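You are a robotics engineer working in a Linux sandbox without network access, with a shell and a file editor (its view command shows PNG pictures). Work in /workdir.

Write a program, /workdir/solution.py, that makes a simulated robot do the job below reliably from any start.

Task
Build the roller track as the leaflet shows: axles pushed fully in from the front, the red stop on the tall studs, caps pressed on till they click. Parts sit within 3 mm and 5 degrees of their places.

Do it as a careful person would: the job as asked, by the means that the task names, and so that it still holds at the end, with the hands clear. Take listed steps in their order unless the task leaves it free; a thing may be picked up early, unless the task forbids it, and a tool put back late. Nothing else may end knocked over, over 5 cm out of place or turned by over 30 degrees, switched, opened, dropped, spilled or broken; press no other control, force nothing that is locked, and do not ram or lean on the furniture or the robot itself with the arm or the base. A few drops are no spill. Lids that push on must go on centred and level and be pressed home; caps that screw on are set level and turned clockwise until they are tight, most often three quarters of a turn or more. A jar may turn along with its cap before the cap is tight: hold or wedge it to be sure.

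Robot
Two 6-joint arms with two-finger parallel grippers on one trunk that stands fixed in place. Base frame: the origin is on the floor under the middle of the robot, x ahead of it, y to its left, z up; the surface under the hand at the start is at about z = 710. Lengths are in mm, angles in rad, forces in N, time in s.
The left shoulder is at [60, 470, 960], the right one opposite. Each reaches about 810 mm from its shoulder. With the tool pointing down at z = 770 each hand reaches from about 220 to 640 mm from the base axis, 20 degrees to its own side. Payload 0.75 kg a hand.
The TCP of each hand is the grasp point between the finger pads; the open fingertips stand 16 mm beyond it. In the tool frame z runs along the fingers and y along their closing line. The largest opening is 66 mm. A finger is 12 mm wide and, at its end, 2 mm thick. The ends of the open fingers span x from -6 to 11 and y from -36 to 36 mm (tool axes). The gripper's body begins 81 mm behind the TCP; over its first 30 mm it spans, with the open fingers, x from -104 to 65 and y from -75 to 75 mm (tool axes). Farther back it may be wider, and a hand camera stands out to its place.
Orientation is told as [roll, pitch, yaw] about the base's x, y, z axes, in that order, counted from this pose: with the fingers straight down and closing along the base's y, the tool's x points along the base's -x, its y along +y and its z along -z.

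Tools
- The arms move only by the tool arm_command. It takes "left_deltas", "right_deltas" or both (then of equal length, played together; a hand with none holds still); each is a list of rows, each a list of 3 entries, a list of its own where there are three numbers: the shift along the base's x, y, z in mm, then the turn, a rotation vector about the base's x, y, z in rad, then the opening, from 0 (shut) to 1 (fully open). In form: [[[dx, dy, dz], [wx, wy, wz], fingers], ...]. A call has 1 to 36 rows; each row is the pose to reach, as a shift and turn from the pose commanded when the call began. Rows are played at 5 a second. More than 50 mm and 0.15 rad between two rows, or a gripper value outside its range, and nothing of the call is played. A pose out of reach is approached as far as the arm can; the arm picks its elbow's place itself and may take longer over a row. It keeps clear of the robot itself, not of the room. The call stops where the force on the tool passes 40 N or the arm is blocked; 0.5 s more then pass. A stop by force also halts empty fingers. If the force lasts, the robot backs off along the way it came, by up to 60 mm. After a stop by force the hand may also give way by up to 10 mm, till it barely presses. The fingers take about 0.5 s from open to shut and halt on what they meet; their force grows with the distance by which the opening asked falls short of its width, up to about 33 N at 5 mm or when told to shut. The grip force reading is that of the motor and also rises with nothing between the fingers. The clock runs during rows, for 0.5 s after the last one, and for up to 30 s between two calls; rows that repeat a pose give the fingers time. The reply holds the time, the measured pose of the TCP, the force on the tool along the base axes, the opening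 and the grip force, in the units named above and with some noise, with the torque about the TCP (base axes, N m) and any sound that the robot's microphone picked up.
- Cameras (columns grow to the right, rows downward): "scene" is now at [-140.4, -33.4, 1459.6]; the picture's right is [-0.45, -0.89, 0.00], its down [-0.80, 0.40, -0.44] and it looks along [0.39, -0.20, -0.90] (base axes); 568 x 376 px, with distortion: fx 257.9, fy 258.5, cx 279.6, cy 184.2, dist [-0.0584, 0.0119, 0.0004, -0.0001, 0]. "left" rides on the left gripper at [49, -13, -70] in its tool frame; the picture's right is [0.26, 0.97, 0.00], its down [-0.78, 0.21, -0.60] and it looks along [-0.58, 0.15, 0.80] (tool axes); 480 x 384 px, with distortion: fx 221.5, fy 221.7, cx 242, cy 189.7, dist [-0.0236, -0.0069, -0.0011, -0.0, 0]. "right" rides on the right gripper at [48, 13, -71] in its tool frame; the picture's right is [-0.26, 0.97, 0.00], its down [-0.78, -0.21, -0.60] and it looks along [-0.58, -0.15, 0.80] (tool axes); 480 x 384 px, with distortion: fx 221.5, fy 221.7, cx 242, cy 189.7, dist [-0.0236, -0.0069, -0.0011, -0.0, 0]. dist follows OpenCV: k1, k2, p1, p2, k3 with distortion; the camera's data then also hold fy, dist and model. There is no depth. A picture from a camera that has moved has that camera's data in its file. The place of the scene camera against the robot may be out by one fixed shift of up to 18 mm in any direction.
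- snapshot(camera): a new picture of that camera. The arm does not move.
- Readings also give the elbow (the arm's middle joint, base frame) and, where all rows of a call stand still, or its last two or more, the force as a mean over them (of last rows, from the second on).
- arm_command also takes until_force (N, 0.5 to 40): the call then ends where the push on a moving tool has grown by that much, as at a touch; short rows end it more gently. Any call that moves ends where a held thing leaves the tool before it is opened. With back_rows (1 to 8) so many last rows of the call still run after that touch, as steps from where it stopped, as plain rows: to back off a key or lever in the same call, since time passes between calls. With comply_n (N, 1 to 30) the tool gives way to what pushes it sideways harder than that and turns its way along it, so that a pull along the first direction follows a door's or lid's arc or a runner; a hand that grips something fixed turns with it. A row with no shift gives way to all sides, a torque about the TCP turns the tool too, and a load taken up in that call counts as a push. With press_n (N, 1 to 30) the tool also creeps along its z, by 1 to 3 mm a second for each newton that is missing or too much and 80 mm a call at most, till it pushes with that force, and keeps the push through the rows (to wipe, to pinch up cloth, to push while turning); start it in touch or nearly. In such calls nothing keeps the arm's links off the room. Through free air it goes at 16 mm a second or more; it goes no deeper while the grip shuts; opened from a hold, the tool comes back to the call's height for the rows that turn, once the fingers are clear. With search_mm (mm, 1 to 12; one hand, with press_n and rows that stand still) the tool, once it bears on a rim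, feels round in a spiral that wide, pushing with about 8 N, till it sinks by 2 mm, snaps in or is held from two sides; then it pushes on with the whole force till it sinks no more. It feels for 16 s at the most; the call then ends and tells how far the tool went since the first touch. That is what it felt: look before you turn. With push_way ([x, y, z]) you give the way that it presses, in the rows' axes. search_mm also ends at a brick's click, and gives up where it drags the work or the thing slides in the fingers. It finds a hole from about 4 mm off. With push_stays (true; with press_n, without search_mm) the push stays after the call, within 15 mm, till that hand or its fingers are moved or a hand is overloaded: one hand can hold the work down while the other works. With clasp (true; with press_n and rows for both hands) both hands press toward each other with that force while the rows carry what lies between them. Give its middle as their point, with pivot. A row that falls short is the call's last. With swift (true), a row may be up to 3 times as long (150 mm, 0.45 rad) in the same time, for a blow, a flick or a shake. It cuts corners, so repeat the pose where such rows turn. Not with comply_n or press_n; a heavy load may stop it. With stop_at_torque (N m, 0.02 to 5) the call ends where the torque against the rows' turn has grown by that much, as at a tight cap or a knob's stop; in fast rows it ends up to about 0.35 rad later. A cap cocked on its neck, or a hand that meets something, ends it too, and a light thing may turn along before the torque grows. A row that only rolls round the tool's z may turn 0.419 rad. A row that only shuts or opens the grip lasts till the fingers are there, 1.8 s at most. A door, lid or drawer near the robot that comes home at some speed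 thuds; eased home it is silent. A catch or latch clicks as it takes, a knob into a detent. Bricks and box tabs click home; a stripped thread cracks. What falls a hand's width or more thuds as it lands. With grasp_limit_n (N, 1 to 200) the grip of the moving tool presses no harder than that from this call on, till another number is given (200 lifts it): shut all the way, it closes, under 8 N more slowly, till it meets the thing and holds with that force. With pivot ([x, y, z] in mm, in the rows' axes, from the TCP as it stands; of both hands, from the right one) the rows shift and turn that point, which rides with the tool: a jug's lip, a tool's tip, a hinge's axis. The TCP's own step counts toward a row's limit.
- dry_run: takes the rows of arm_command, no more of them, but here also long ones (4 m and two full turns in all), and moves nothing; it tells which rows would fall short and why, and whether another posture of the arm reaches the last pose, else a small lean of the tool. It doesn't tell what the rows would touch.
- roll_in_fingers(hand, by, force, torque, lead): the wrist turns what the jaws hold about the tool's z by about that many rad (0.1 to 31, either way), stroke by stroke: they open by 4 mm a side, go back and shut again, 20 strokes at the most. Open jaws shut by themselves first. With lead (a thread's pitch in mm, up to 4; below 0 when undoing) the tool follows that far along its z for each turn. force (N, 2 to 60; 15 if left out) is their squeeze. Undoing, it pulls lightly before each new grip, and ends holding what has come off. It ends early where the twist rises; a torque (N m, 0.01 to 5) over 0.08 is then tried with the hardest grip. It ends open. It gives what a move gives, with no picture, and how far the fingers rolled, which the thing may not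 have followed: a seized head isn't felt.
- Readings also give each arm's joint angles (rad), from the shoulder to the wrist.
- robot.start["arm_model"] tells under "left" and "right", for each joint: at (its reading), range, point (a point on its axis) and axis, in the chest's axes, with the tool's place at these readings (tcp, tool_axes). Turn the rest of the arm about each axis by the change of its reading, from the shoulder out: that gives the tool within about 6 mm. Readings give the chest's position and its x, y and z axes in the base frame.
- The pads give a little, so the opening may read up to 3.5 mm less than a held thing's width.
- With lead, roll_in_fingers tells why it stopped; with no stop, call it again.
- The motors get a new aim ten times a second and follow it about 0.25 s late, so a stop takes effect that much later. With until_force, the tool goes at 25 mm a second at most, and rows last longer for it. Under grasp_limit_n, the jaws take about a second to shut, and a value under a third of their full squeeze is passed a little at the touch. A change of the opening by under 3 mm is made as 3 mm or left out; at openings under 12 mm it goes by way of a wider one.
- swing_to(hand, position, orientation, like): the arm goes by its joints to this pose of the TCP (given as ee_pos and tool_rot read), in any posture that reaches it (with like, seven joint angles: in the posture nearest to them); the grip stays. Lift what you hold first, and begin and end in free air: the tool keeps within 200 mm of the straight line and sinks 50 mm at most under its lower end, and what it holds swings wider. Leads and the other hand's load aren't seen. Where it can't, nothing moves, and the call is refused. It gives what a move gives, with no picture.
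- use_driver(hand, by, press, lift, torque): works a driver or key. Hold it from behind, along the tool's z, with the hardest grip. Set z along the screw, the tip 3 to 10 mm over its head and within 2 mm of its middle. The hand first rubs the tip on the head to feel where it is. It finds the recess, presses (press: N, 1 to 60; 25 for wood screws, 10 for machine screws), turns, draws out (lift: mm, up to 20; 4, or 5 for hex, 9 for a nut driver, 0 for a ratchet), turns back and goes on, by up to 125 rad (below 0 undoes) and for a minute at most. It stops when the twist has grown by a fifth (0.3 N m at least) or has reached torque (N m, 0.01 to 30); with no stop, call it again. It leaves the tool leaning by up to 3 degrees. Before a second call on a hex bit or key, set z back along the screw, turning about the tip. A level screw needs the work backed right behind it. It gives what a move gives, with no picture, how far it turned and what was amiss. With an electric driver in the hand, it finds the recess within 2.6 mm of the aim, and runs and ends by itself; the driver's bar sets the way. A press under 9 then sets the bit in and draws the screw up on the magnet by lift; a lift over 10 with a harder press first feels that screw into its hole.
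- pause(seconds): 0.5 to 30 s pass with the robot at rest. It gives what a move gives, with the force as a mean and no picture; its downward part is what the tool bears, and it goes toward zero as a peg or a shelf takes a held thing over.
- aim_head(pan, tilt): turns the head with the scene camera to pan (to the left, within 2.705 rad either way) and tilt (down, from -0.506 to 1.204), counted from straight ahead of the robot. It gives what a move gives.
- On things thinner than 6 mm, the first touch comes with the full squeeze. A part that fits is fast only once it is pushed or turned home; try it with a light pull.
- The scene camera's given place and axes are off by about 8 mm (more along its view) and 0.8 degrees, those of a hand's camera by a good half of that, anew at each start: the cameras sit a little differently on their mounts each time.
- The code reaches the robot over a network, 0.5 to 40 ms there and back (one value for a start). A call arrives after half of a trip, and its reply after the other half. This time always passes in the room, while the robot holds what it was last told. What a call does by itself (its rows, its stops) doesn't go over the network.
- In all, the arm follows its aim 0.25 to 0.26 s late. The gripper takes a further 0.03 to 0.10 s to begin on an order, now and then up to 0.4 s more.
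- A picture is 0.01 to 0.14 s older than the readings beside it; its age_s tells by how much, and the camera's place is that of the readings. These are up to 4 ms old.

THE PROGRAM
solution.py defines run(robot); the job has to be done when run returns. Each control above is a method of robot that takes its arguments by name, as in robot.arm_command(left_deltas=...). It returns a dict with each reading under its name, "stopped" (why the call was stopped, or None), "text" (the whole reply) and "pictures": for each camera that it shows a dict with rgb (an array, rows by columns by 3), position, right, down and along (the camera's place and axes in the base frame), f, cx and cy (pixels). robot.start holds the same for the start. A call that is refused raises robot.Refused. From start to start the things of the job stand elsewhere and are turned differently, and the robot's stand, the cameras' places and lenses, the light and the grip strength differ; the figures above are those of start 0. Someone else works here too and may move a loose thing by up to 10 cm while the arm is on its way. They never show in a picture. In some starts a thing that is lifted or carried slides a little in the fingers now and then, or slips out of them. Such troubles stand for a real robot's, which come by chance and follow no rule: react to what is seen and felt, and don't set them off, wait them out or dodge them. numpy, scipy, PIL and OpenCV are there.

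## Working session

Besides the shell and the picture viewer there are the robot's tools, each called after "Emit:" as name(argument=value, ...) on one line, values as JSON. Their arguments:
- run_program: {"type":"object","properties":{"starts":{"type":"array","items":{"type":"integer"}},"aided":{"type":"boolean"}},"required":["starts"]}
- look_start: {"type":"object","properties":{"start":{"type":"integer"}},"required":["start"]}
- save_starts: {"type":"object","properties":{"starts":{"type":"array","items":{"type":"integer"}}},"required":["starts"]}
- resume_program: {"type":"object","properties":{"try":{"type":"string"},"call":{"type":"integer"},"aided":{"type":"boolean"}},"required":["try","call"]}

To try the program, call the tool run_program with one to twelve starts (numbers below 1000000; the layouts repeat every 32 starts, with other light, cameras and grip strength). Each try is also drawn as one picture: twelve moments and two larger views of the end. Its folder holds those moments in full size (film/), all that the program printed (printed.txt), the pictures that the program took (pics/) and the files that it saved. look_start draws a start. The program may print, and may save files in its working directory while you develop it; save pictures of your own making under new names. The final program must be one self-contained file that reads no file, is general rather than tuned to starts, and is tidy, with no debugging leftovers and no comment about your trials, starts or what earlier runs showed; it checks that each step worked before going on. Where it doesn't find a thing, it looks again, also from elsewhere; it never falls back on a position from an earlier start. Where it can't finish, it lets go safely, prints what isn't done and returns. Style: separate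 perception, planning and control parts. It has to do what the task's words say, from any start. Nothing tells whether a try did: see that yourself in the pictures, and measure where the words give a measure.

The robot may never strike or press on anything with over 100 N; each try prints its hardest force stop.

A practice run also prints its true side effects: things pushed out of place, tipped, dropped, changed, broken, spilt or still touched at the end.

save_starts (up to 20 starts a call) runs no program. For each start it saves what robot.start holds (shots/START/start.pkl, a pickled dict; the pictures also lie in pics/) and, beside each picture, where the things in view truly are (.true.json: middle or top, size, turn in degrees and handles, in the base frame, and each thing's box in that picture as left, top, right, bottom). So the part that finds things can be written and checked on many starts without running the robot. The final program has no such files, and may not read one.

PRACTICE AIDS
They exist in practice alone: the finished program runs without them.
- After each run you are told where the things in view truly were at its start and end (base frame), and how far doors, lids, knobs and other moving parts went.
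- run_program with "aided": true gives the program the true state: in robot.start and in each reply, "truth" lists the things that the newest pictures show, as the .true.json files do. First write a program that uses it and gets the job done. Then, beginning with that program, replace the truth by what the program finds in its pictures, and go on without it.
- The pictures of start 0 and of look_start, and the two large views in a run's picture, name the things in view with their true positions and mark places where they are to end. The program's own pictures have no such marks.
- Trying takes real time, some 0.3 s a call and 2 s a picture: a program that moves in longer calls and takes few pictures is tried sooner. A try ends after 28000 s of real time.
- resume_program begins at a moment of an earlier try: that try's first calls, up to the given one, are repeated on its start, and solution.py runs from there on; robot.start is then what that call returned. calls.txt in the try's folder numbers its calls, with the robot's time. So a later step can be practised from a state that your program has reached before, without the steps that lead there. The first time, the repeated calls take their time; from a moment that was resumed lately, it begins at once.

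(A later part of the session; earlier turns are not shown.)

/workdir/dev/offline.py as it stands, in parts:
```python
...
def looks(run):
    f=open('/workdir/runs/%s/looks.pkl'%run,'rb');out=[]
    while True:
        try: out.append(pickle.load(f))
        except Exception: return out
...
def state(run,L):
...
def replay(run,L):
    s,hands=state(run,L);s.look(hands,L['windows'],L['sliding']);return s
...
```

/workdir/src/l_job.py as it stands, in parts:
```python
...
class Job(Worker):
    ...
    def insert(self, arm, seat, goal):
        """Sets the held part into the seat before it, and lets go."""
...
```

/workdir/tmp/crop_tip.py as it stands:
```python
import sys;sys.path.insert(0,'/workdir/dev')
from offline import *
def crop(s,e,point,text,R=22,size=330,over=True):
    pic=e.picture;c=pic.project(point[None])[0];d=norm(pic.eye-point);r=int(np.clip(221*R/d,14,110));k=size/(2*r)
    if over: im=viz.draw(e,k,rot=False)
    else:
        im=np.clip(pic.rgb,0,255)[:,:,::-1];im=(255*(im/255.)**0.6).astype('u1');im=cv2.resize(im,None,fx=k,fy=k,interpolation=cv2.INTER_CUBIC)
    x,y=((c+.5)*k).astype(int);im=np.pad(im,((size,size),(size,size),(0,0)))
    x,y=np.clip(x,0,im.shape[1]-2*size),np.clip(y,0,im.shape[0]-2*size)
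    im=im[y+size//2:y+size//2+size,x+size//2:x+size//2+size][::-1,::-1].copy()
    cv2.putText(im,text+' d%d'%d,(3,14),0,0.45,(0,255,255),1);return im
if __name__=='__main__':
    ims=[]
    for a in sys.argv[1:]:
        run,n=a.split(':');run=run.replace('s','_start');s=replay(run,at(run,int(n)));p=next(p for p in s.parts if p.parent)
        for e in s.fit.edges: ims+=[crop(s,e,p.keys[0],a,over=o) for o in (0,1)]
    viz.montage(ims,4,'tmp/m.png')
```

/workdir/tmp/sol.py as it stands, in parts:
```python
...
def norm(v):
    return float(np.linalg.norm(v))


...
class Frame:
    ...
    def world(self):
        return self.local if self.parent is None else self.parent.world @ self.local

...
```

```bash
cd /workdir && cat src/l_job.py
```

```text
from k_robot import *

ATTEMPTS = 8


class Job(Worker):
    """Builds the track in the leaflet's order."""

    def __init__(self, robot):
        super().__init__(robot)
        self.clicks_before = {}

    @property
    def clicks(self):
        return sum(arm.clicks for arm in self.arms)

    @property
    def carrier(self):
        return next((arm for arm in self.arms if self.scene.load(arm.hand)), None)

    def misfit(self, part, goal, way):
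        offsets = part.keys - apply(goal, part.kind.keys)
        print("keys", offsets.ravel())  # dev
        return lag_and_aside(offsets, way)

    def approach(self, arm, seat):
        """Brings the held part before a seat, under the other hand's eye; gives the pose that it is to end in."""
        part = self.scene.load(arm.hand)
        for _ in range(4):
            grip, (cost, goal) = inv(part.local), seat.best(Space(self.scene, arm.hand), part.kind, inv(part.local))
            print("approach", round(cost, 1))  # dev
            if goal is None:
                return None
            before = shifted(goal, -seat.stroke * seat.way)
            self.make_room(arm, [goal @ grip, before @ grip])
            self.travel(arm, arm.hand.posture(before @ grip))
            self.watch(arm, goal)
            self.look_at_load(arm, self.scene.hands, (8, 5, 3, 2), 1.5)
            if np.abs(apply(grip @ part.local, part.kind.keys) - part.kind.keys).max() < 5:
                break
        return goal

    def carry(self, arm, target, way, inside):
        """Moves the held part to a pose, in free air or inside a seat, and looks; gives its misfit."""
        part = self.scene.load(arm.hand)
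        arm.move(target @ inv(part.local), 8 if inside else 6, not inside)
        self.look_at_load(arm, self.scene.hands, sliding=0.1 if inside and part.kind is AXLE else 0.5)
        return self.misfit(part, target, way)

    def enter(self, arm, seat, goal, mouth, blocks):
        """Lines the held part up with a mouth and feels it in, more widely after each block; tells if it went in."""
        part, way, inside = self.scene.load(arm.hand), seat.way, mouth is not seat.mouths[0]
        if not inside:
            scatter = np.cross(way, self.scene.random.normal(0, 0.3 * min(blocks, 4), 3))
            goal = shifted(goal, scatter + seat.trim * (1, 2, 0.3, 2.6, 1, -0.3)[blocks % 6])
            for before in (7, 3, 3, 3, 3):
                lag, aside = self.carry(arm, shifted(goal, -(mouth.before + before) * way), way, False)
                if before < 4 and aside < 1.6 and abs(lag) < 2:
                    break
        elif blocks:
            self.advance(arm, seat, goal, mouth.before + 3)
        target = shifted(goal, -(mouth.before - 6.5) * way)
        arm.feel(target @ inv(part.local), way, mouth, 1.5 + 0.5 * min(blocks, 3))
        self.look_at_load(arm, self.scene.hands, sliding=0.2 if inside and part.kind is AXLE else 1)
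        return self.misfit(part, target, way)[0] < 2.8

    def advance(self, arm, seat, goal, end):
        """Slides the held part, in growing steps, till so far before the goal or a stall; gives the way that is left."""
        part, way = self.scene.load(arm.hand), seat.way
        left = self.misfit(part, goal, way)[0] - end
        for step in (8, 16, 40, 40, 40):
            if abs(left) < 2:
                break
            wanted = left - np.clip(left, -step, step)
            left = wanted + self.carry(arm, shifted(goal, -(end + wanted) * way), way, True)[0]
            if abs(left - wanted) > 4.5 or wanted == 0 and step > 8 and left < 3:
                break
        return left

    def thread(self, arm, seat, goal):
        """Takes the held part from before a seat through its mouths and to the goal."""
        ends = [mouth.before + 3 for mouth in seat.mouths[1:]] + [0]
        for mouth, end in zip(seat.mouths, ends):
            for blocks in range(6):
                if self.enter(arm, seat, goal, mouth, blocks) and self.advance(arm, seat, goal, end) < (5 if end else 9):
                    break
                print("BLOCKED", self.scene.load(arm.hand).kind.name, mouth.before, blocks, arm.force)  # dev
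                self.scene.jolt(0.5)
            else:
                raise Trouble(f"the {self.scene.load(arm.hand).kind.name} would not go in")
        if not seat.mouths and self.advance(arm, seat, goal, 0) > 6:
            raise Trouble(f"the {self.scene.load(arm.hand).kind.name} would not go down")

    def withdraw(self, arm, seat, goal):
        """Takes the held part back out of a seat; if it is stuck there, lets go of it."""
        try:
            self.look_at_load(arm, self.scene.hands, (8, 5, 3, 2), 1.5)
            stuck = self.advance(arm, seat, goal, seat.stroke) < -16
        except Trouble:
            stuck = seat.lag(self.scene.load(arm.hand)) < seat.stroke - 16 if self.carrier else False
        if stuck:
            self.release(arm)

    def insert(self, arm, seat, goal):
        """Sets the held part into the seat before it, and lets go."""
        try:
            self.thread(arm, seat, goal)
        except Trouble:
            if self.carrier:
                self.withdraw(arm, seat, goal)
            raise
        self.release(arm)

    def put_down(self, arm, wanted=None):
        """Sets the held part down: on the wanted spot, else on the handiest one, else where it came from."""
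        part, space = self.scene.load(arm.hand), Space(self.scene, arm.hand)
        handiest = sorted(spots(self.scene, part.kind), key=lambda spot: spot.best(space, part.kind, inv(part.local))[0])
        for spot in filter(None, [wanted, *handiest, Seat(part.origin)]):
            if (goal := self.approach(arm, spot)) is not None:
                self.insert(arm, spot, goal)
                return
        raise Trouble(f"there is no place to put the {part.kind.name} down")

    def fetch(self, kind, seat):
        """Gets a part into a hand that can take it to the seat; one that is in the seat's way comes first."""
        for _ in range(3):
            parts = self.scene.loose(kind)
            if not parts:
                raise Trouble(f"a {kind.name} can't be found")
            nearest = min(parts, key=lambda part: (seat.lag(part), norm((part.world - seat.pose)[:3, 3])))
            lag = seat.lag(nearest)
            in_the_way = lag < np.inf or norm((nearest.world - seat.pose)[:3, 3]) < 45
            part, transfer, spot = plan_fetch(self.scene, [nearest] if in_the_way else parts, seat)
            if part is None:
                break
            print("fetch", round(transfer.cost, 1), transfer.hand.side, part.world[:3, 3], spot and spot.pose[:3, 3])  # dev
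            arm = self.pick(part, transfer, 25 * Z if lag == np.inf else (lag - seat.stroke) * seat.way)
            if spot is None:
                return arm
            self.put_down(arm, spot)
        raise Trouble(f"no {kind.name} can be brought to its place")

    def seated(self, kind, seat):
        """The part that sits in this seat, if there is one."""
        for part in self.scene.parts:
            if part.kind is kind and part.parent is None and seat.lag(part) < seat.slack:
                part.built = True
                return part
        return None

    def place(self, kind, seat):
        """Puts a part into a seat, unless one is there; gives that part."""
        if self.carrier is None:
            self.search(kind)
            if part := self.seated(kind, seat):
                return part
        arm = self.carrier or self.fetch(kind, seat)
        part, goal = self.scene.load(arm.hand), self.approach(arm, seat)
        if goal is None:
            self.put_down(arm)
            raise Trouble(f"the {kind.name} needs another grip")
        self.insert(arm, seat, goal)
        print("placed", kind.name, "%d/%.2f" % self.scene.fit.support([part]), np.round(self.misfit(part, goal, seat.way), 1))  # dev
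        if self.scene.missed(part) or seat.lag(part) > seat.slack:
            self.verify(part)
        if not self.seated(kind, seat):
            raise Trouble(f"the {kind.name} did not stay in its place")
        return part

    def poise(self, part, seat, point):
        """Sets shut fingertips before a point of a part; gives the arm, and the tool's pose once the part is home."""
        way, lag = seat.way, max(seat.lag(part) + seat.short, 0)
        hand, tool = plan_press(self.scene, part, seat.home, point, way, lag + 14)
        if hand is None:
            raise Trouble(f"no hand can press on the {part.kind.name}")
        arm, start = self.arm_of(hand), shifted(tool, -way * (lag + 14))
        arm.grip(0)
        self.make_room(arm, [tool, start])
        self.travel(arm, hand.posture(start))
        self.scene.look(self.scene.hands, (8, 5, 3, 2))
        for _ in range(3):
            arm.move(shifted(tool, -way * (lag + 5)), 6)
            self.scene.look(self.scene.hands)
            if norm(np.cross((hand.local - tool)[:3, 3], way)) < 2:
                break
        return arm, tool

    def bring_forward(self):
        """Moves the caps that the rails would shut in to the front of the board, as far as that can be done."""
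        if self.carrier:
            self.put_down(self.carrier)
        self.search(CAP)
        for cap in [cap for cap in self.scene.loose(CAP) if shut_in(self.scene, cap)]:
            part, transfer, spot = plan_fetch(self.scene, [cap], cap_seat(-STUD_X, -STUD_Y), False)
            print("forward", cap.world[:3, 3], transfer and round(transfer.cost, 1), spot and spot.pose[:3, 3])  # dev
            if part:
                self.put_down(self.pick(part, transfer, 25 * Z), spot)

    def rail(self, x):
        self.place(RAIL, rail_seat(x))

    def roller(self, y):
        self.place(ROLLER, roller_seat(self.scene, y))

    def axle(self, y):
        seat = axle_seat(self.scene, y)
        part = self.place(AXLE, seat)
        arm, tool = self.poise(part, seat, np.array([-63.5, 0, -5]))
        for beyond in (-1, 1.5):
            arm.move(shifted(tool, beyond * X), 4, False)
            print("pushed", gap(arm.hand.local, tool)[:3], arm.force)  # dev
        if (tool - arm.hand.local)[0, 3] > 4:
            arm.bear(tool, X, 15)
        lag = (tool - arm.hand.local)[0, 3]
        arm.move(shifted(arm.hand.local, -15 * X), 8, False)
        self.back_off(arm)
        part.local, part.cov = shifted(seat.home, -max(lag - 3, 0) * X), spread((2, 0.5, 0.5), 0.3)
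        self.scene.look(self.scene.hands)
        print("home", "%d/%.2f" % self.scene.fit.support([part]), gap(part.world, seat.home)[:3])  # dev
        if not self.scene.seen(part) or seat.lag(part) + seat.short > 2:
            self.verify(part)
        if not self.seated(AXLE, seat) or seat.lag(part) + seat.short > 2:
            if seat.lag(part) > 3:
                part.built = False
                self.fetch(AXLE, seat)
            raise Trouble("the axle would not go all the way in")

    def stop(self):
        self.place(STOP, stop_seat())

    def cap(self, x, y):
        seat, before = cap_seat(x, y), self.clicks_before.setdefault((x, y), self.clicks)
        part = self.place(CAP, seat)
        if self.clicks == before:
            arm, tool = self.poise(part, seat, 8.5 * Z)
            arm.move(shifted(tool, Z), 4, False)
            arm.bear(tool, -Z, 35)
            arm.move(shifted(arm.hand.local, 22 * Z), 8, False)
            part.local, part.cov = seat.home, spread(1, 1)
        if self.clicks == before:
            self.verify(part)
            raise Trouble("the cap did not click")

    def inspect(self):
        """Looks the track over from the front, and pushes home any axle that stands out."""
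        for part in self.scene.built(AXLE):
            part.cov = part.cov + spread((1.5, 0.2, 0.2), 0.1)
        for y in SLOTS[1::3]:
            self.view((-55, y, AXLE_HEIGHT), (170, 210, 260))
        for y in SLOTS:
            seat = axle_seat(self.scene, y)
            print("final", np.round(min(seat.lag(part) for part in self.scene.built(AXLE)) + seat.short, 1))  # dev
            if min(seat.lag(part) for part in self.scene.built(AXLE)) + seat.short > 2:
                self.axle(y)

    def retire(self):
        """Lets go of whatever is held, and takes both arms to their rests."""
        if self.carrier:
            (self.put_down if self.scene.setbacks < 3 else self.let_down)(self.carrier)
        for arm in self.arms:
            self.back_off(arm)
        for arm in self.arms:
            self.travel(arm, self.rest_posture(arm))

    def persist(self, step, *arguments):
        """Does a step; after a trouble, gets the hands clear and takes it up again. Gives the last trouble, if it fails."""
        for self.scene.setbacks in range(ATTEMPTS):
            try:
                for arm in self.arms if self.scene.setbacks else ():
                    self.back_off(arm)
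                step(*arguments)
                return None
            except (Trouble, self.robot.Refused, np.linalg.LinAlgError) as trouble:
                print("TROUBLE", self.scene.setbacks, trouble)  # dev
                reason = str(trouble)
        return reason

    def stages(self):
        """Each stage as (its name, the kind of part that it adds, its step, the arguments of each of its turns)."""
        return [("finding the parts", None, self.survey, [()]),
                ("bringing the caps within reach", None, self.bring_forward, [()]),
                ("the rails", RAIL, self.rail, [(STUD_X,), (-STUD_X,)]),
                ("the rollers", ROLLER, self.roller, [(y,) for y in SLOTS]),
                ("the axles", AXLE, self.axle, [(y,) for y in SLOTS]),
                ("the stop", STOP, self.stop, [()]),
                ("the caps", CAP, self.cap, [(x, y) for y in (-STUD_Y, STUD_Y) for x in (STUD_X, -STUD_X)]),
                ("the last check", None, self.inspect, [()])]

    def build(self):
        """Goes through the stages for as long as each part gets to its seat; gives what isn't done."""
        undone, stages = [], self.stages()
        for number, (name, kind, step, turns) in enumerate(stages):
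            for count, arguments in enumerate(turns):
                if reason := self.persist(step, *arguments):
                    undone.append(f"{name} ({reason})")
                    if number == 0 or kind and len(self.scene.built(kind)) <= count:
                        return undone + [stage[0] for stage in stages[number + 1:]]
        return undone


def run(robot):
    job = Job(robot)
    undone = job.build()
    if reason := job.persist(job.retire):
        undone.append(f"clearing the hands ({reason})")
    print("Not done: " + "; ".join(undone) if undone else "The roller track is built.")
```

```bash
cd /workdir && cat dev/harness.py dev/offline.py; cat tmp/ed.py tmp/lg.sh; wc -l dev/*.py; cat tmp/b1.py
```

```text
"""Dev wrapper: logs every call, overlays of every fit, checkpoints."""
import os;os.environ['OPENBLAS_NUM_THREADS']='1'
import sys,pickle,time,os,io,traceback,builtins,json
sys.path[:0]=['/workdir/src','/workdir/dev']
import numpy as np,cv2
import g_scene,d_vision,viz,j_arm
from g_scene import *
np.set_printoptions(precision=1,suppress=True,linewidth=220)
LOG=open('log.txt','w',buffering=1);CALLS=[];STATE=dict(n=0,t=0,truth=None,draw=True,job=None);CPU0=time.process_time()
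def say(*a): builtins._print('%4d %6.1f'%(STATE['n'],STATE['t']),*a,file=LOG)
if not hasattr(builtins,'_print'): builtins._print=builtins.print
for m in list(sys.modules.values()):
    if getattr(m,'__file__',None) and '/workdir/src' in m.__file__: m.print=say
class Spy:
    def __init__(s,robot): s.robot=robot;s.start=robot.start;s.Refused=robot.Refused;STATE['t']=robot.start.get('time',0)
    def __getattr__(s,name):
        f=getattr(s.robot,name)
        def call(**k):
            r=f(**k);STATE['n']+=1
            if 'time' in r: STATE['t']=r['time']
            if 'truth' in r: STATE['truth']=r['truth']
            if name=='snapshot': STATE['shots']=STATE.get('shots',0)+1
            if name!='snapshot':
                CALLS.append((STATE['n'],name,k,{a:b for a,b in r.items() if a not in('pictures','truth')}))
                if r.get('stopped'): say('STOPPED',name,r['stopped'])
            for l in r.get('text','').split('\n'):
                if l and not l.startswith(('time','left_','right_','left joints','right joints','chest','head pan')) and (name!='snapshot' or 'heard' in l): say('TEXT',name,l[:200])
            return r
        return call
def show(scene,tag=''):
    if not STATE['draw'] or scene.fit is None: return
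    os.makedirs('fit',exist_ok=True)
    ims=[viz.draw(e,1.5,text='%d %s'%(STATE['n'],tag)) for e in scene.fit.edges]
    if ims: viz.montage(ims,len(ims),'fit/%04d.jpg'%STATE['n'])
def wrap(cls,name,after):
    f=getattr(cls,name)
    def g(s,*a,**k):
        t=time.process_time();r=f(s,*a,**k);after(s,r,time.process_time()-t,*a,**k);return r
    setattr(cls,name,g)
def d6(v): return np.r_[v[:3],v[3:]/DEG]
def after_look(s,r,dt,hands,*a,**k):
    show(s,'look');f=s.fit
    out=['%s %s'%(h.side[0],d6(h.freedom()[1]@f.total[f.slices[f.estimates.index(h)]])) for h in hands if h in f.estimates]
    out+=['%s %s %d/%.2f'%(p.kind.name,d6(f.total[f.slices[f.estimates.index(p)]]),*f.support([p])) for p in s.parts if p.parent and p in f.estimates]
    say('look %.2fs'%dt,'kit %d/%.2f'%f.support([s.kit]+s.parts),*out)
def versus(s):
    T=STATE['truth'];T=T['things'] if isinstance(T,dict) else T
    if not T: return
    for t in T:
        if 'rail' in t['name'] and abs(t['centre'][2]-755)<2:
            R=STATE.setdefault('rails',{});R[round(t['centre'][0]/30)]=t['centre']
    R=list(STATE.get('rails',{}).values())
    for p in s.parts:
        if p.parent and R:
            front=min(R);mine=min(s.built(RAIL),key=lambda r:r.world[0,3]).world[:3,3];o=np.array(front)-mine
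            c=[t for t in T if p.kind.name in t['name']]
            if c:
                t=min(c,key=lambda t:norm(np.array(t['centre'])-o-p.world[:3,3]));ax=p.world[:3,0]
                say('TRUTH true-est',np.array(t['centre'])-o-p.world[:3,3],'yaw',t['yaw'],'tilt',t['tilt'],'z',np.array(t['foot_top_z'])-o[2],'est yaw %.1f pitch %.1f z %.1f'%(np.degrees(np.arctan2(ax[1],ax[0])),np.degrees(np.arcsin(ax[2])),p.world[2,3]))
wrap(Scene,'look',after_look)
wrap(Scene,'look',lambda s,*a,**k:versus(s))
LOOKS=open('looks.pkl','wb') if not os.environ.get('OFFLINE') else None
def _pre(f):
    def g(s,hands,windows=(5,3,2),sliding=0.5):
        if LOOKS:
            f32=lambda a:np.asarray(a,np.float32)
            pickle.dump(dict(n=STATE['n']+len(hands),shot=STATE.get('shots',0),sides=[h.side for h in hands],windows=windows,sliding=sliding,
              parts=[(p.kind.name,p.local,p.cov,p.parent and p.parent.side,p.built) for p in s.parts],
              hands=[(h.errors,h.cov,h.q,h.opening,h.base,h.camera.local,h.gain) for h in s.hands]),LOOKS);LOOKS.flush()
        return f(s,hands,windows,sliding)
    return g
Scene.look=_pre(Scene.look)
wrap(Scene,'register',lambda s,r,dt,h,*a:(show(s,'register'),say('register',h.side,r,d6(h.freedom()[1]@h.errors),'%.1fs'%dt)))
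wrap(Scene,'overview',lambda s,r,dt:(show(s,'overview'),say('overview',r,inv(s.hands[0].base)[:3,3],len(s.parts),'%.1fs'%dt)))
wrap(Scene,'mount_camera',lambda s,r,dt,h,p:say('mount',h.side,r,h.camera.local[:3,3],'%.1fs'%dt))
MOVES=[]
wrap(Scene,'relocate',lambda s,r,dt,*a:None)
def after_follow(s,r,dt,postures,*a,**k):
    h=s.hand;MOVES.append((STATE['n'],h.side,postures[-1],h.q,s.aim,s.way,s.bias.copy(),h.chain.loads(h.q)))
    say('  move',h.side[0],len(postures),'miss',d6(gap(h.local,h.place(postures[-1]))),'q',(h.q-postures[-1])*1e3,'F',s.reply[h.side+'_contact_force'],'w',h.opening)
wrap(j_arm.Arm,'follow',after_follow)
class Pick(pickle.Pickler):
    def persistent_id(s,o):
        import c_model
        if isinstance(o,Spy): return 'robot'
        if isinstance(o,c_model.Kind): return 'kind:'+o.name.upper()
        if isinstance(o,(d_vision.Fit,d_vision.Picture,Solid)): return 'none'
def save(job,tag):
    os.makedirs('ck',exist_ok=True);Pick(open('ck/%04d.pkl'%STATE['n'],'wb')).dump((job,STATE['n']));say('== checkpoint',tag,'cpu %.0f'%(time.process_time()-CPU0))
def load(path,robot):
    import c_model
    class Un(pickle.Unpickler):
        def persistent_load(s,i): return robot if i=='robot' else None if i=='none' else getattr(c_model,i[5:])
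    job,STATE['n']=Un(open(path,'rb')).load();job.scene.pictures=[]
    if not hasattr(job.scene,'last_seen'): job.scene.last_seen={}
    if not hasattr(job,'clicks_before'): job.clicks_before={}
    for a in job.arms:
        if not hasattr(a,'clicks'): a.clicks=0
    for p in job.scene.parts: p.solids=p.kind.solids
    job.scene.kit.solids,job.scene.room.solids=kit_solids(),room_solids()
    for h in job.scene.hands:
        h.solids=hand_solids()+[camera_solid()]
        for f,s in zip(h.fingers,(-1,1)): f.solids=finger_solids(s)
    return job
def main(robot,f):
    for m in list(sys.modules.values()):
        if getattr(m,'__file__',None) and '/workdir/src' in m.__file__: m.print=say
    pickle.dump({k:v for k,v in robot.start.items() if k!='truth'},open('start.pkl','wb'))
    try: f(Spy(robot))
    except Exception: say(traceback.format_exc());builtins._print(traceback.format_exc().splitlines()[-1][:200])
    else: builtins._print(' '*1500)

try:
    import ctypes,glob
        lib=ctypes.CDLL(f)
        for n in('openblas_set_num_threads','openblas_set_num_threads64_','scipy_openblas_set_num_threads','scipy_openblas_set_num_threads64_'):
            if hasattr(lib,n): getattr(lib,n)(1)
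except Exception as e: say('threads',e)
def find_checkpoint(robot):
    t=robot.start['time']
    for d in sorted(glob.glob('/workdir/runs/*/ck/index.txt'),reverse=True):
        for l in open(d):
            n,tt,k,q=l.split()
            if abs(float(tt)-t)<60 and q==str(robot.start.get('right_joint angles')).replace(' ','')+str(robot.start.get('left_joint angles')).replace(' ',''): return os.path.dirname(d)+'/%04d.pkl'%int(n),int(k)
def steps(robot,Job,first=None,last=99):
    k0=0
    if robot.start.get('time',1)>0: path,k0=find_checkpoint(robot);w=load(path,robot);say('resumed',path)
    else: w=Job(robot)
    todo=[(kind,step,a,c) for _,kind,step,turns in w.stages() for c,a in enumerate(turns)]
    for k,(kind,step,a,c) in enumerate(todo):
        if k0<=k<=last and (first is None or k==0 or k in first):
            say('=== step',k,step.__name__,np.array(a))
            if reason:=w.persist(step,*a):
                say('FAILED',k,reason);builtins._print('FAILED',k,reason[:80])
                if k==0 or kind and len(w.scene.built(kind))<=c: break
            r=robot.pause(seconds=0.5);w.scene.read(r);save(w,'%s; resume call %d'%(step.__name__,STATE['n']))
            open('ck/index.txt','a').write('%d %f %d %s\n'%(STATE['n'],r['time'],k+1,(str(r['right_joint angles'])+str(r['left_joint angles'])).replace(' ','')))
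    say('=== retire',w.persist(w.retire))
    return w
import os;os.environ['OFFLINE']='1';os.environ['OPENBLAS_NUM_THREADS']='1'
import sys,pickle,json,glob,time
sys.path[:0]=['/workdir/src','/workdir/dev']
import numpy as np,cv2
from l_job import *
import viz
np.set_printoptions(precision=1,suppress=True,linewidth=220)
KIND={k.name:k for k in KINDS}
def files(run):
    return [f for f in sorted(glob.glob('/workdir/runs/%s/pics/*.png'%run),key=lambda f:(int(os.path.basename(f).split('_')[0]),f)) if not os.path.basename(f).startswith('000')]
def data(f):
    d=json.load(open(f[:-4]+'.json'));d['rgb']=cv2.imread(f)[:,:,::-1];return d
class Fake:
    def __init__(s,run):
        s.run=run;s.start=pickle.load(open('/workdir/runs/%s/start.pkl'%run,'rb'));s.files=files(run);s.at=0
    def snapshot(s,camera):
        f=s.files[s.at];s.at+=1;assert camera in f,(camera,f);return {'pictures':{camera:data(f)}}
def looks(run):
    f=open('/workdir/runs/%s/looks.pkl'%run,'rb');out=[]
    while True:
        try: out.append(pickle.load(f))
        except Exception: return out
_c={}
def state(run,L):
    if run not in _c: _c.clear();r=Fake(run);_c[run]=r,Scene(r)
    r,s=_c[run];r.at=L['shot']
    for h,(e,c,q,o,b,cam,g) in zip(s.hands,L['hands']):
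        h.errors,h.cov,h.base,h.gain=e.copy(),c.copy(),b,g;h.camera.local=cam;h.set(q,o)
    s.parts=[]
    for name,local,cov,par,seat in L['parts']:
        p=Part(KIND[name],local,cov);p.built=seat is not None and seat is not False;p.parent=par and s.hands[SIDES.index(par)];s.parts.append(p)
    return s,[s.hands[SIDES.index(x)] for x in L['sides']]
def replay(run,L):
    s,hands=state(run,L);s.look(hands,L['windows'],L['sliding']);return s
def at(run,n): return next(L for L in looks(run) if L['n']>=n)
def shots(scene,k=1.5,text=''): return [viz.draw(e,k,text=text) for e in scene.fit.edges]
def checkpoint(run,n=10**6):
    import c_model
    r=Fake(run)
    class Un(pickle.Unpickler):
        def persistent_load(s,i): return r if i=='robot' else None if i=='none' else getattr(c_model,i[5:])
    f=[f for f in sorted(glob.glob('/workdir/runs/%s/ck/*.pkl'%run)) if int(f[-8:-4])<=n][-1]
    job,_=Un(open(f,'rb')).load();s=job.scene;s.pictures=[]
    for p in s.parts: p.solids=p.kind.solids
    s.kit.solids,s.room.solids=kit_solids(),room_solids()
    for h in s.hands:
        h.solids=hand_solids()+[camera_solid()]
        for f,k in zip(h.fingers,(-1,1)): f.solids=finger_solids(k)
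    return job
def sub(f,a,b,n=1):
    f='/workdir/src/'+f if '/' not in f else f
    s=open(f).read();assert a in s,(f,a);open(f,'w').write(s.replace(a,b,n))
def between(f,a,b,new):
    f='/workdir/src/'+f if '/' not in f else f
    s=open(f).read();i=s.index(a);j=s.index(b,i) if b else len(s);open(f,'w').write(s[:i]+new+s[j:])
#!/bin/bash
# lg.sh run from to
awk -v a=$2 -v b=$3 '$1+0>=a && $1+0<=b && $1 ~ /^[0-9]+$/' runs/$1/log.txt | grep -v TEXT | sed 's/ q \[[^]]*\]//; s/  */ /g; s/\[ /[/g; s/look [0-9.]*s/look/' | cut -c1-${4:-170}
   32 dev/bench.py
  141 dev/harness.py
   34 dev/kin0.py
   49 dev/offline.py
    4 dev/stub.py
   17 dev/tape.py
   17 dev/viz.py
  294 total
import sys;sys.path.insert(0,'/workdir/dev')
from bench import *
import l_job,i_plan
l_job.print=lambda *a:None
def run(n,seed=None):
    job,c=layout(n,seed);s=job.scene;out=[];t0=time.process_time()
    def pick(part,tr,o):
        out.append(describe(tr));job.cur=part;return None
    def put_down(arm,spot): job.cur.local=spot.pose;out[-1]+='>'
    def place(kind,seat):
        job.fetch(kind,seat);job.cur.local=seat.pose;job.cur.built=True;return job.cur
    def poise(part,seat,point):
        hand,tool=plan_press(s,part,seat.home,point,seat.way,25);out[-1]+='' if hand else '!';part.local=seat.home;raise StopIteration
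    job.search=lambda k:None;job.pick,job.put_down,job.place,job.poise=pick,put_down,place,poise
    for _,kind,step,turns in job.stages()[1:-1]:
      for a in turns:
        try: step(*a)
        except StopIteration: pass
        except Trouble: out.append(kind.name.upper())
    print(n,c[:2].astype(int),' '.join(out).replace('> ','>'),'%.0fs'%(time.process_time()-t0),flush=True)
for n in sys.argv[1:]: run(*map(int,n.split(":")))
```

View /workdir/start0/pics/000_scene.png

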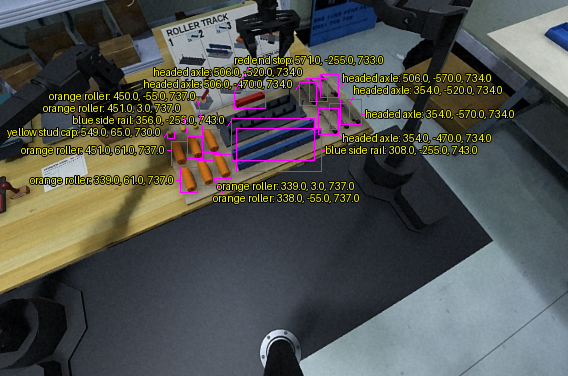

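```bash
cd /workdir && ls runs/025_start33/fit | head -50 | tr '\n' ' '; echo; tmp/lg.sh 025_start33 472 530 200 | grep -v "move\|keys" | head -50; cat tmp/crop_ax.py
```

```text
0474.jpg 0476.jpg 0478.jpg 0480.jpg 0483.jpg 0486.jpg 0489.jpg 0492.jpg 0495.jpg 0498.jpg 0501.jpg 0504.jpg 0507.jpg 0510.jpg 0513.jpg 0516.jpg 0519.jpg 0522.jpg 0525.jpg 0528.jpg 0531.jpg 0534.jpg 0537.jpg 0540.jpg 0543.jpg 0546.jpg 0548.jpg 0551.jpg 0554.jpg 0557.jpg 0560.jpg 0563.jpg 0566.jpg 0569.jpg 0572.jpg 0575.jpg 0578.jpg 0581.jpg 0584.jpg 0587.jpg 0590.jpg 0593.jpg 0596.jpg 0599.jpg 0602.jpg 0605.jpg 0608.jpg 0611.jpg 0613.jpg 0616.jpg 
 472 502.6 resumed /workdir/runs/024_start33/ck/0472.pkl
 472 502.6 === step 11 axle [-63.]
 472 502.6 fetch 2.9 right [-113.6 -314.5 14.1] None
 474 507.2 look kit 673/0.89 r [0.7 -0.4 -0.8 -0.1 -0.2 -0.1]
 474 507.2 target axle 127/0.91 [-0.7 -0. -0. ]
 476 508.3 look kit 616/0.85 r [0.1 0.2 -0.2 -0. -0.1 -0.1]
 476 508.3 target axle 142/0.88 [-0.8 -0. -0. ]
 478 509.5 look kit 546/0.78 r [0.2 -0. -0. -0.2 -0.1 0.1]
 478 509.5 close 153/0.67 [-0.2 0.4 0.6]
 480 510.6 look kit 521/0.76 r [0.1 -0. -0.3 -0.1 0.1 0. ]
 480 510.6 close 155/0.52 [-0.9 0.3 -0.3]
 483 512.9 look kit 332/0.72 r [0.2 -0.1 0.1 -0.2 -0.2 -0.2] axle [-0.2 -1.2 0.5 -0.3 0.8 1.2] 40/0.75
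 483 512.9 TRUTH true-est [-0.4 0.5 -1.6] yaw -90.0 tilt 90 z [25.8 44.8] est yaw -1.1 pitch 0.1 z 37.4
 483 512.9 approach 1.7
 486 517.3 look kit 1098/0.75 l [0.1 -0.1 0.4 -0.1 0. 0. ] r [-0.5 -0.8 -0.9 0. 0.4 0.1] axle [-3. -1. 7.6 0.1 5.5 0.8] 98/0.66
 486 517.3 TRUTH true-est [-0.1 2.1 1.4] yaw -88.0 tilt 85 z [20.7 48.7] est yaw -0.5 pitch -6.0 z 33.3
 486 517.3 approach 3.4
 489 519.9 register 0.01 383/0.42 [0.2 -0.2 1.2 0. -0. 0. ]
 489 519.9 register 1 383/0.42 [0.2 -0.3 1.2 0. -0. 0. ]
 489 519.9 register 0.003 383/0.42 [0.2 -0.2 1.2 0. -0. 0. ]
 489 519.9 register 0.03 383/0.42 [0.2 -0.3 1.2 0. -0. 0. ]
 489 519.9 register 0 383/0.42 [0.2 -0.2 1.2 0. -0. 0. ]
 489 519.9 register right False [-4.1 12.6 -2.1 1. -1.7 0.8] 6.2s
 489 519.9 look kit 1144/0.60 l [0. 0. -0.1 -0. 0. -0. ] r [0.3 -0.1 0.8 0. -0.2 0.1] axle [0.1 -0. -0.1 0.1 0.2 0.1] 102/0.62
 489 519.9 TRUTH true-est [-0.4 1.8 1. ] yaw -89.0 tilt 92 z [32.6 54.6] est yaw -0.2 pitch -0.0 z 42.6
 492 529.0 look kit 1158/0.72 l [-0. -0. -0.3 0. 0. 0. ] r [-0. 0.2 -0.1 -0. 0.2 -0. ] axle [-0. -0. 0.1 0.1 0.1 0.1] 101/0.71
 492 529.0 TRUTH true-est [-0.5 2.4 1.4] yaw -89.0 tilt 91 z [32.6 53.6] est yaw -0.2 pitch -0.3 z 42.1
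 495 530.0 look kit 1168/0.76 l [-0. 0. -0. -0. 0. 0.] r [-0.3 -0.6 -0.2 -0. 0.1 -0. ] axle [-0.1 -0.1 0.1 0.1 0. 0.1] 99/0.72
 495 530.0 TRUTH true-est [-0.8 2.4 1.3] yaw -89.0 tilt 92 z [32.6 54.6] est yaw -0.4 pitch -0.0 z 42.2
 498 531.0 look kit 1154/0.76 l [0. -0. -0.1 -0. 0. 0. ] r [-0.1 0. 0.4 0. -0. 0. ] axle [0. 0. 0. 0.1 0. 0. ] 99/0.71
 498 531.0 TRUTH true-est [-0.3 3.1 1.2] yaw -88.0 tilt 92 z [33.6 55.6] est yaw 0.1 pitch 0.3 z 43.4
 501 535.9 look kit 1140/0.75 l [-0.2 0.1 0. 0. -0. 0. ] r [0.3 -0. 0.2 -0. 0. -0.1] axle [0.2 0.1 -0.3 0.1 -0.1 -0. ] 92/0.74
 501 535.9 TRUTH true-est [-0.2 2.9 0.8] yaw -88.0 tilt 91 z [31.6 51.6] est yaw 0.1 pitch -0.5 z 40.8
 501 535.9 BLOCKED axle 104 0 [9.8 5.1 -1.5]
 504 537.1 look kit 1149/0.76 l [0.1 0. -0.1 -0. -0. -0. ] r [0.2 0.2 0.3 0.1 -0. -0. ] axle [-0. -0. 0. 0.1 -0. 0. ] 105/0.66
 504 537.1 TRUTH true-est [-0.2 2.8 1.1] yaw -89.0 tilt 92 z [34.5 56.5] est yaw -0.4 pitch 0.0 z 44.4
 507 538.1 look kit 1151/0.75 l [0. 0. -0. -0. 0. -0.] r [-0.3 0. -0. 0. 0.1 0.1] axle [0. -0. -0.1 0. -0.1 0. ] 102/0.68
 507 538.1 TRUTH true-est [-0.6 2.8 0.3] yaw -88.0 tilt 91 z [34.5 55.5] est yaw 0.0 pitch -0.1 z 44.2
 510 542.9 look kit 1156/0.75 l [-0.1 -0. -0.1 0. -0. -0. ] r [0.1 -0.1 -0.3 -0.1 0.1 -0. ] axle [-0.1 0. 0.5 0. 0.5 0. ] 98/0.69
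 510 542.9 TRUTH true-est [-0.1 2.7 0.7] yaw -88.0 tilt 91 z [34.6 53.6] est yaw 0.1 pitch -1.1 z 42.9
 510 542.9 BLOCKED axle 104 1 [8. 4.7 -1.7]
 513 544.2 look kit 1134/0.76 l [0.1 0. -0.1 -0. 0. 0. ] r [-0.1 -0.2 -0.1 0. 0. -0. ] axle [0. -0. -0.3 0. -0.4 0. ] 105/0.67
 513 544.2 TRUTH true-est [-0.2 2.6 0.5] yaw -88.0 tilt 92 z [32.6 55.6] est yaw -0.1 pitch 0.4 z 43.0
 516 545.2 look kit 1132/0.77 l [-0. 0. -0. -0. 0. 0.] r [-0.3 0.1 0.4 0.1 0. 0. ] axle [0.1 0. -0.1 0. -0. -0. ] 100/0.74
 516 545.2 TRUTH true-est [-0.1 2.4 1. ] yaw -88.0 tilt 92 z [32.5 54.5] est yaw 0.2 pitch 0.2 z 42.5
 519 550.0 look kit 1128/0.76 l [-0.1 -0.1 -0. 0. -0. -0. ] r [-0.3 -0.2 -0.1 -0.1 0.1 -0. ] axle [0. -0. 0.3 0. 0.3 0. ] 92/0.74
 519 550.0 TRUTH true-est [-0. 2.9 0.8] yaw -88.0 tilt 91 z [30.6 50.6] est yaw 0.3 pitch -1.0 z 39.8
 519 550.0 BLOCKED axle 104 2 [10.3 5.3 -0.7]
 522 551.2 look kit 1175/0.76 l [0.1 0.1 -0. 0. 0. -0. ] r [-0.1 -0. 0.2 0. 0. 0. ] axle [-0. -0. -0.1 0. -0.3 0. ] 108/0.63
 522 551.2 TRUTH true-est [-0.7 2.3 0.9] yaw -88.0 tilt 92 z [36.6 58.6] est yaw 0.1 pitch 0.4 z 46.7
import sys;sys.path.insert(0,'/workdir/dev');sys.path.insert(0,'/workdir/tmp')
from offline import *
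from crop_tip import crop
ims=[]
for a in sys.argv[1:]:
    run,n=a.split(':');run=run.replace('s','_start');s=replay(run,at(run,int(n)));p=next(p for p in s.parts if p.parent)
    for e in s.fit.edges: ims+=[crop(s,e,p.keys[1],a,R=75,size=360,over=o) for o in (0,1)]
viz.montage(ims,4,'tmp/m.png')
```

```bash
cd /workdir && cat tmp/crop_tip.py; PYTHONPATH=$PYTHONPATH:tmp python3 tmp/crop_ax.py 024s33:495 024s35:519 2>&1 | tail -3; cat dev/viz.py
```

```text
import sys;sys.path.insert(0,'/workdir/dev')
from offline import *
def crop(s,e,point,text,R=22,size=330,over=True):
    pic=e.picture;c=pic.project(point[None])[0];d=norm(pic.eye-point);r=int(np.clip(221*R/d,14,110));k=size/(2*r)
    if over: im=viz.draw(e,k,rot=False)
    else:
        im=np.clip(pic.rgb,0,255)[:,:,::-1];im=(255*(im/255.)**0.6).astype('u1');im=cv2.resize(im,None,fx=k,fy=k,interpolation=cv2.INTER_CUBIC)
    x,y=((c+.5)*k).astype(int);im=np.pad(im,((size,size),(size,size),(0,0)))
    x,y=np.clip(x,0,im.shape[1]-2*size),np.clip(y,0,im.shape[0]-2*size)
    im=im[y+size//2:y+size//2+size,x+size//2:x+size//2+size][::-1,::-1].copy()
    cv2.putText(im,text+' d%d'%d,(3,14),0,0.45,(0,255,255),1);return im
if __name__=='__main__':
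    ims=[]
    for a in sys.argv[1:]:
        run,n=a.split(':');run=run.replace('s','_start');s=replay(run,at(run,int(n)));p=next(p for p in s.parts if p.parent)
        for e in s.fit.edges: ims+=[crop(s,e,p.keys[0],a,over=o) for o in (0,1)]
    viz.montage(ims,4,'tmp/m.png')
from d_vision import *
def draw(edges,k=2,rot=True,text=''):
    im=np.clip(edges.picture.rgb,0,255)[:,:,::-1];im=(255*(im/255.)**0.75).astype('u1');im=cv2.resize(im,None,fx=k,fy=k,interpolation=cv2.INTER_CUBIC)
    res=edges.residual
    px=edges.found+edges.normal*res[:,None]
    for p,q,r in zip(px,edges.quality,res):
        c=(0,0,255) if q==0 else (0,255,0) if abs(r)<0.5 else (0,255,255) if abs(r)<1 else (255,0,255)
        x,y=((p+.5)*k-.5).round().astype(int)
        if 0<=y<im.shape[0] and 0<=x<im.shape[1]: im[y:y+(2 if k>1.4 else 1),x:x+(2 if k>1.4 else 1)]=c
    if rot and im.shape[1]==int(round(480*k)): im=im[::-1,::-1].copy()
    cv2.putText(im,text,(3,14),0,0.5,(0,255,255),1)
    return im
def montage(ims,cols,path):
    H=max(i.shape[0] for i in ims);W=max(i.shape[1] for i in ims)
    ims=[np.pad(i,((0,H-i.shape[0]),(0,W-i.shape[1]),(0,0))) for i in ims]
    while len(ims)%cols: ims.append(np.zeros_like(ims[0]))
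    cv2.imwrite(path,np.vstack([np.hstack(ims[i:i+cols]) for i in range(0,len(ims),cols)]))
```

View /workdir/runs/025_start33/fit/0495.jpg

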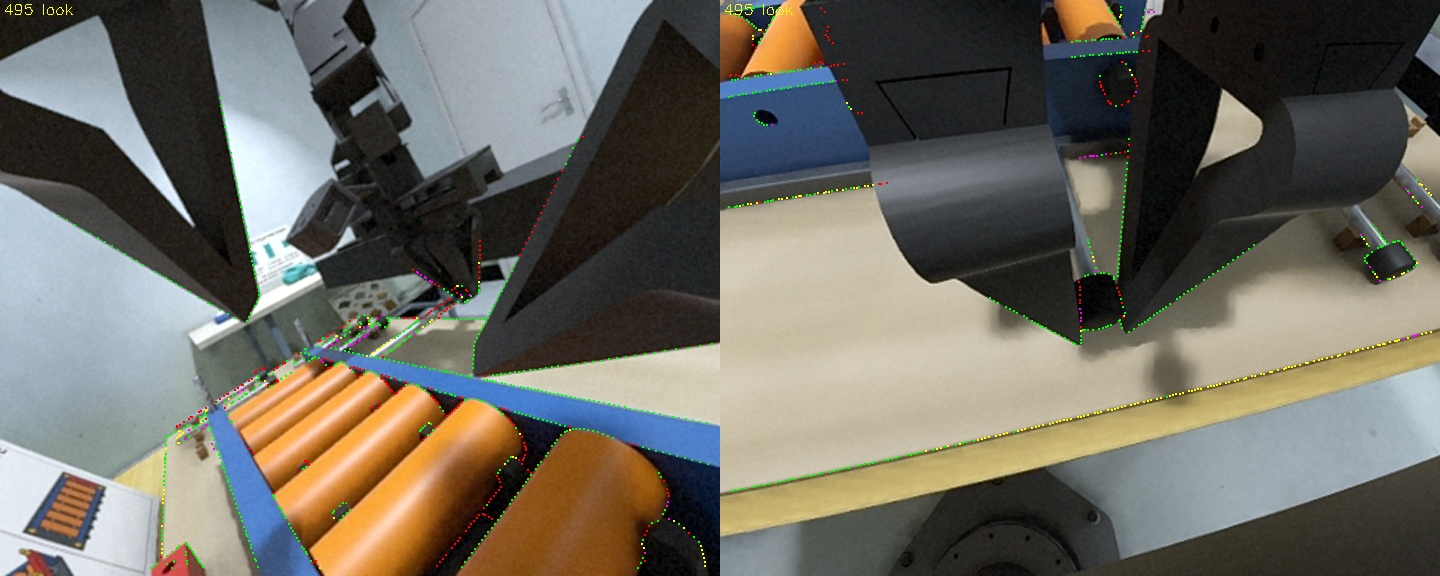

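View /workdir/tmp/m.png

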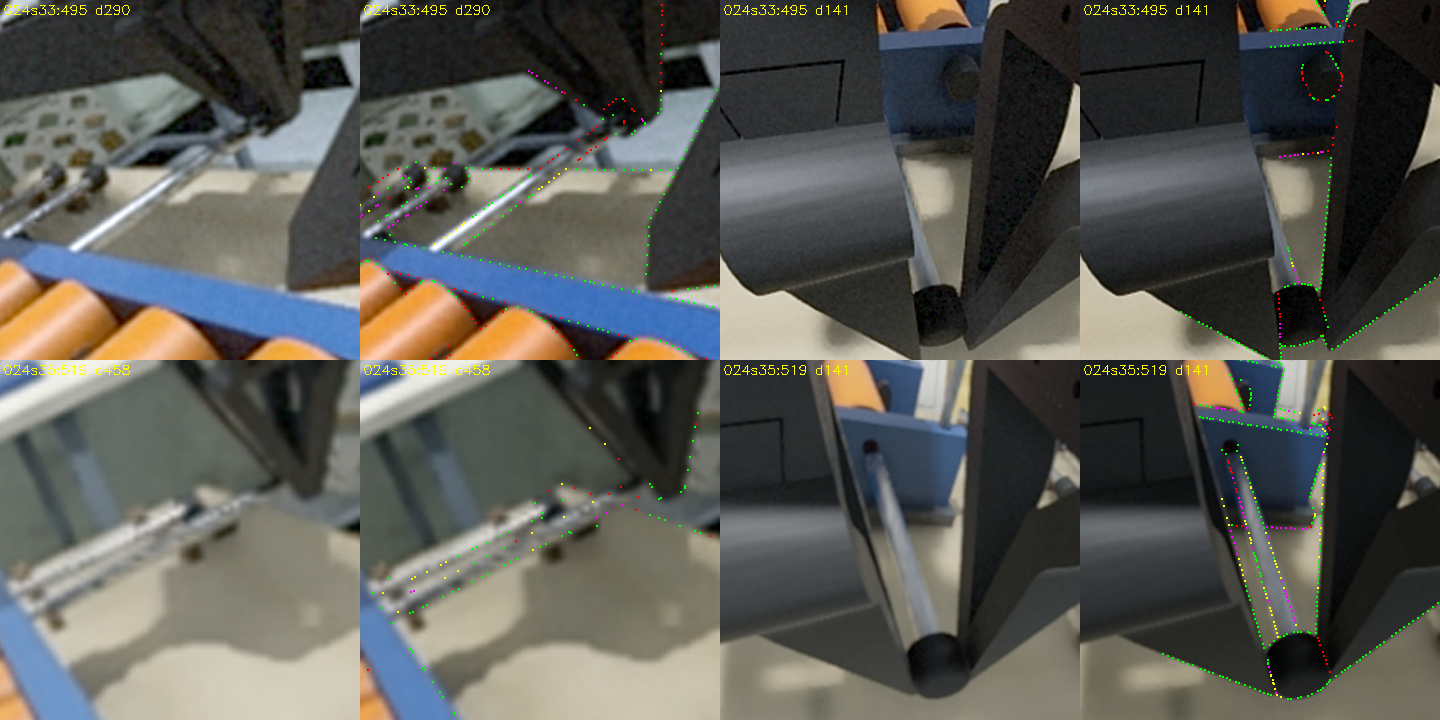

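```bash
cd /workdir && cat > tmp/s1.py <<'EOF'
import sys;sys.path.insert(0,'/workdir/dev')
from offline import *
# collect profiles across saddled axles
out=[]
for run in ['024_start%d'%k for k in (33,35,38,64,73,78,83,85)]:
    Ls=looks(run);cnt=0
    for L in Ls[::3]:
        ax=[p for p in L['parts'] if p[0]=='axle' and p[3] is None and not p[4]]
        if len(ax)<3: continue
        s,hands=state(run,L)
        for h in hands:
            eye=h.camera.world[:3,3]
            if min(norm(eye-p[1][:3,3]) for p in ax)<230: break
        else: continue
        s=replay(run,L)
        for p in s.parts:
            if p.kind is AXLE and p.parent is None and not p.built:
                t=min(SADDLES,key=lambda t:norm((t-p.world)[:3,3]))
                out.append((run,L['n'],t[:3,3],gap(p.world,t)))
        cnt+=1
        if cnt>=2: break
    g=np.array([o[3] for o in out if o[0]==run])
    if len(g): print(run,len(g),'mean',np.r_[g.mean(0)[:3],g.mean(0)[3:]/DEG],'sd',np.r_[g.std(0)[:3],g.std(0)[3:]/DEG])
EOF
time python3 tmp/s1.py; grep -h -A12 '"headed axle"' shots/0/pics/*scene.true.json | head -30 | tr -d '\n' | tr -s ' '
```

```text
024_start33 12 mean [-0.   0.2  0.1  0.  -0.4 -0. ] sd [0.3 0.5 0.3 0.  0.2 0.3]
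024_start35 12 mean [ 0.5  0.2  0.3 -0.  -0.6  0. ] sd [0.3 0.3 0.2 0.1 0.2 0.1]
024_start38 12 mean [ 0.6 -0.3 -0.1  0.  -0.4  0.3] sd [0.6 0.6 0.3 0.  0.1 0.6]
024_start64 12 mean [ 0.5 -0.1 -0.3  0.  -0.7  0.1] sd [0.4 0.4 0.2 0.  0.2 0.2]
024_start73 12 mean [ 0.5 -0.1  0.3  0.  -0.5  0. ] sd [0.4 0.4 0.4 0.  0.3 0.2]
024_start78 12 mean [ 0.3  0.1  0.4 -0.  -0.6  0. ] sd [0.4 0.5 0.5 0.1 0.3 0.2]
024_start83 12 mean [ 0.2 -0.5 -0.2 -0.  -0.7  0.1] sd [0.4 0.4 0.4 0.  0.3 0.5]
024_start85 12 mean [ 0.2 -0.1 -0.1 -0.  -0.5 -0.1] sd [0.6 0.6 0.1 0.  0.  0.2]
{"time_s": 0.0, "things": [{"name": "blue side rail", "centre": [308.0, -255.0, 743.0], "size": [310.0, 14.0, 42.0], "yaw": -90.0, "tilt": 0, "foot_top_z": [722.0, 764.0], "box": [236, 128, 321, 171]}, {"name": "blue side rail", "centre": [356.0, -255.0, 743.0], "size": [310.0, 14.0, 42.0], "yaw": -90.0, "tilt": 0, "foot_top_z": [722.0, 764.0], "box": [231, 118, 314, 160]}, {"name": "orange roller", "centre": [339.0, 61.0, 737.0], "size": [30.0, 30.0, 80.0], "yaw": -90.0, "tilt": 90, "foot_top_z": [721.0, 753.0], "box": [180, 167, 197, 192]}, {"name": "headed axle", "centre": [354.0, -470.0, 734.0], "size": [16.0, 16.0, 127.0], "yaw": -90.0, "tilt": 90, "foot_top_z": [725.0, 743.0], "box": [318, 108, 338, 134]}, {"name": "orange roller", "centre": [339.0, 3.0, 737.0], "size": [30.0, 30.0, 80.0], "yaw": -90.0, "tilt": 90, "foot_top_z": [721.0, 753.0], "box": [197, 160, 213, 185]}, {"name": "headed axle", "centre": [354.0, -520.0, 734.0], "size": [16.0, 16.0, 127.0], "yaw": -90.0, "tilt": 90, "foot_top_z": [725.0, 743.0], "box": [329, 103, 349, 129]}, {"name": "orange roller", "centre": [338.0, -55.0, 737.0], "size": [30.0, 30.0, 80.0], "yaw": -90.0, "tilt": 90, "foot_top_z": [721.0, 753.0], "box": [213, 154, 231, 178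]}, {"name": "headed axle", "centre": [354.0, -570.0, 734.0], "size": [16.0, 16.0, 127.0], "yaw": -90.0, "tilt": 90, "foot_top_z": [725.0, 743.0], "box": [340, 99, 361, 124]}, {"name": "orange roller", "centre": [451.0, 61.0, 737.0], "size": [30.0, 30.0, 80.0], "yaw": -90.0, "tilt": 90, "foot_top_z": [721.0, 753.0], "box": [171, 141, 187, 165]}, {"name": "headed axle", "centre": [506.0, -470.0, 734.0], "size": [16.0, 16.0, 127.0], "yaw": -90.0, "tilt": 90, "foot_top_z": [725.0, 743.0], "box": [299, 82, 316, 105]}, {"name": "orange roller", "centre": [451.0, 3.0, 737.0], "size": [30.0, 30.0, 80.0], "yaw": -90.0, "tilt": 90, "foot_top_z": [721.0, 753.0], "box": [187, 136, 202, 158]}, {"name": "headed axle", "centre": [506.0, -520.0, 734.0], "size": [16.0, 16.0, 127.0], "yaw": -90.0, "tilt": 90, "foot_top_z": [725.0, 743.0], "box": [309, 78, 327, 101]}, {"name": "orange roller", "centre": [450.0, -55.0, 737.0], "size": [30.0, 30.0, 80.0], "yaw": -90.0, "tilt": 90, "foot_top_z": [721.0, 753.0], "box": [202, 129, 219, 152]}, {"name": "headed axle", "centre": [506.0, -570.0, 734.0], "size": [16.0, 16.0, 127.0], "yaw": -90.0, "tilt": 90, "foot_top_z": [725.0, 743.0], "box": [320, 74, 338, 97]}, {"name": "red end stop", "centre": [571.0, -255.0, 733.0], "size": [118.0, 20.0, 22.0], "yaw": -90.0, "tilt": 0, "foot_top_z": [722.0, 744.0], "box": [234, 91, 265, 108]}, {"name": "yellow stud cap", "centre": [549.0, 65.0, 730.0], "size": [18.0, 18.0, 17.0], "yaw": -90.0, "tilt": 0, "foot_top_z": [722.0, 739.0], "box": [167, 131, 174, 138]}]}
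real	0m4.427s
user	0m4.264s
sys	0m0.112s
```

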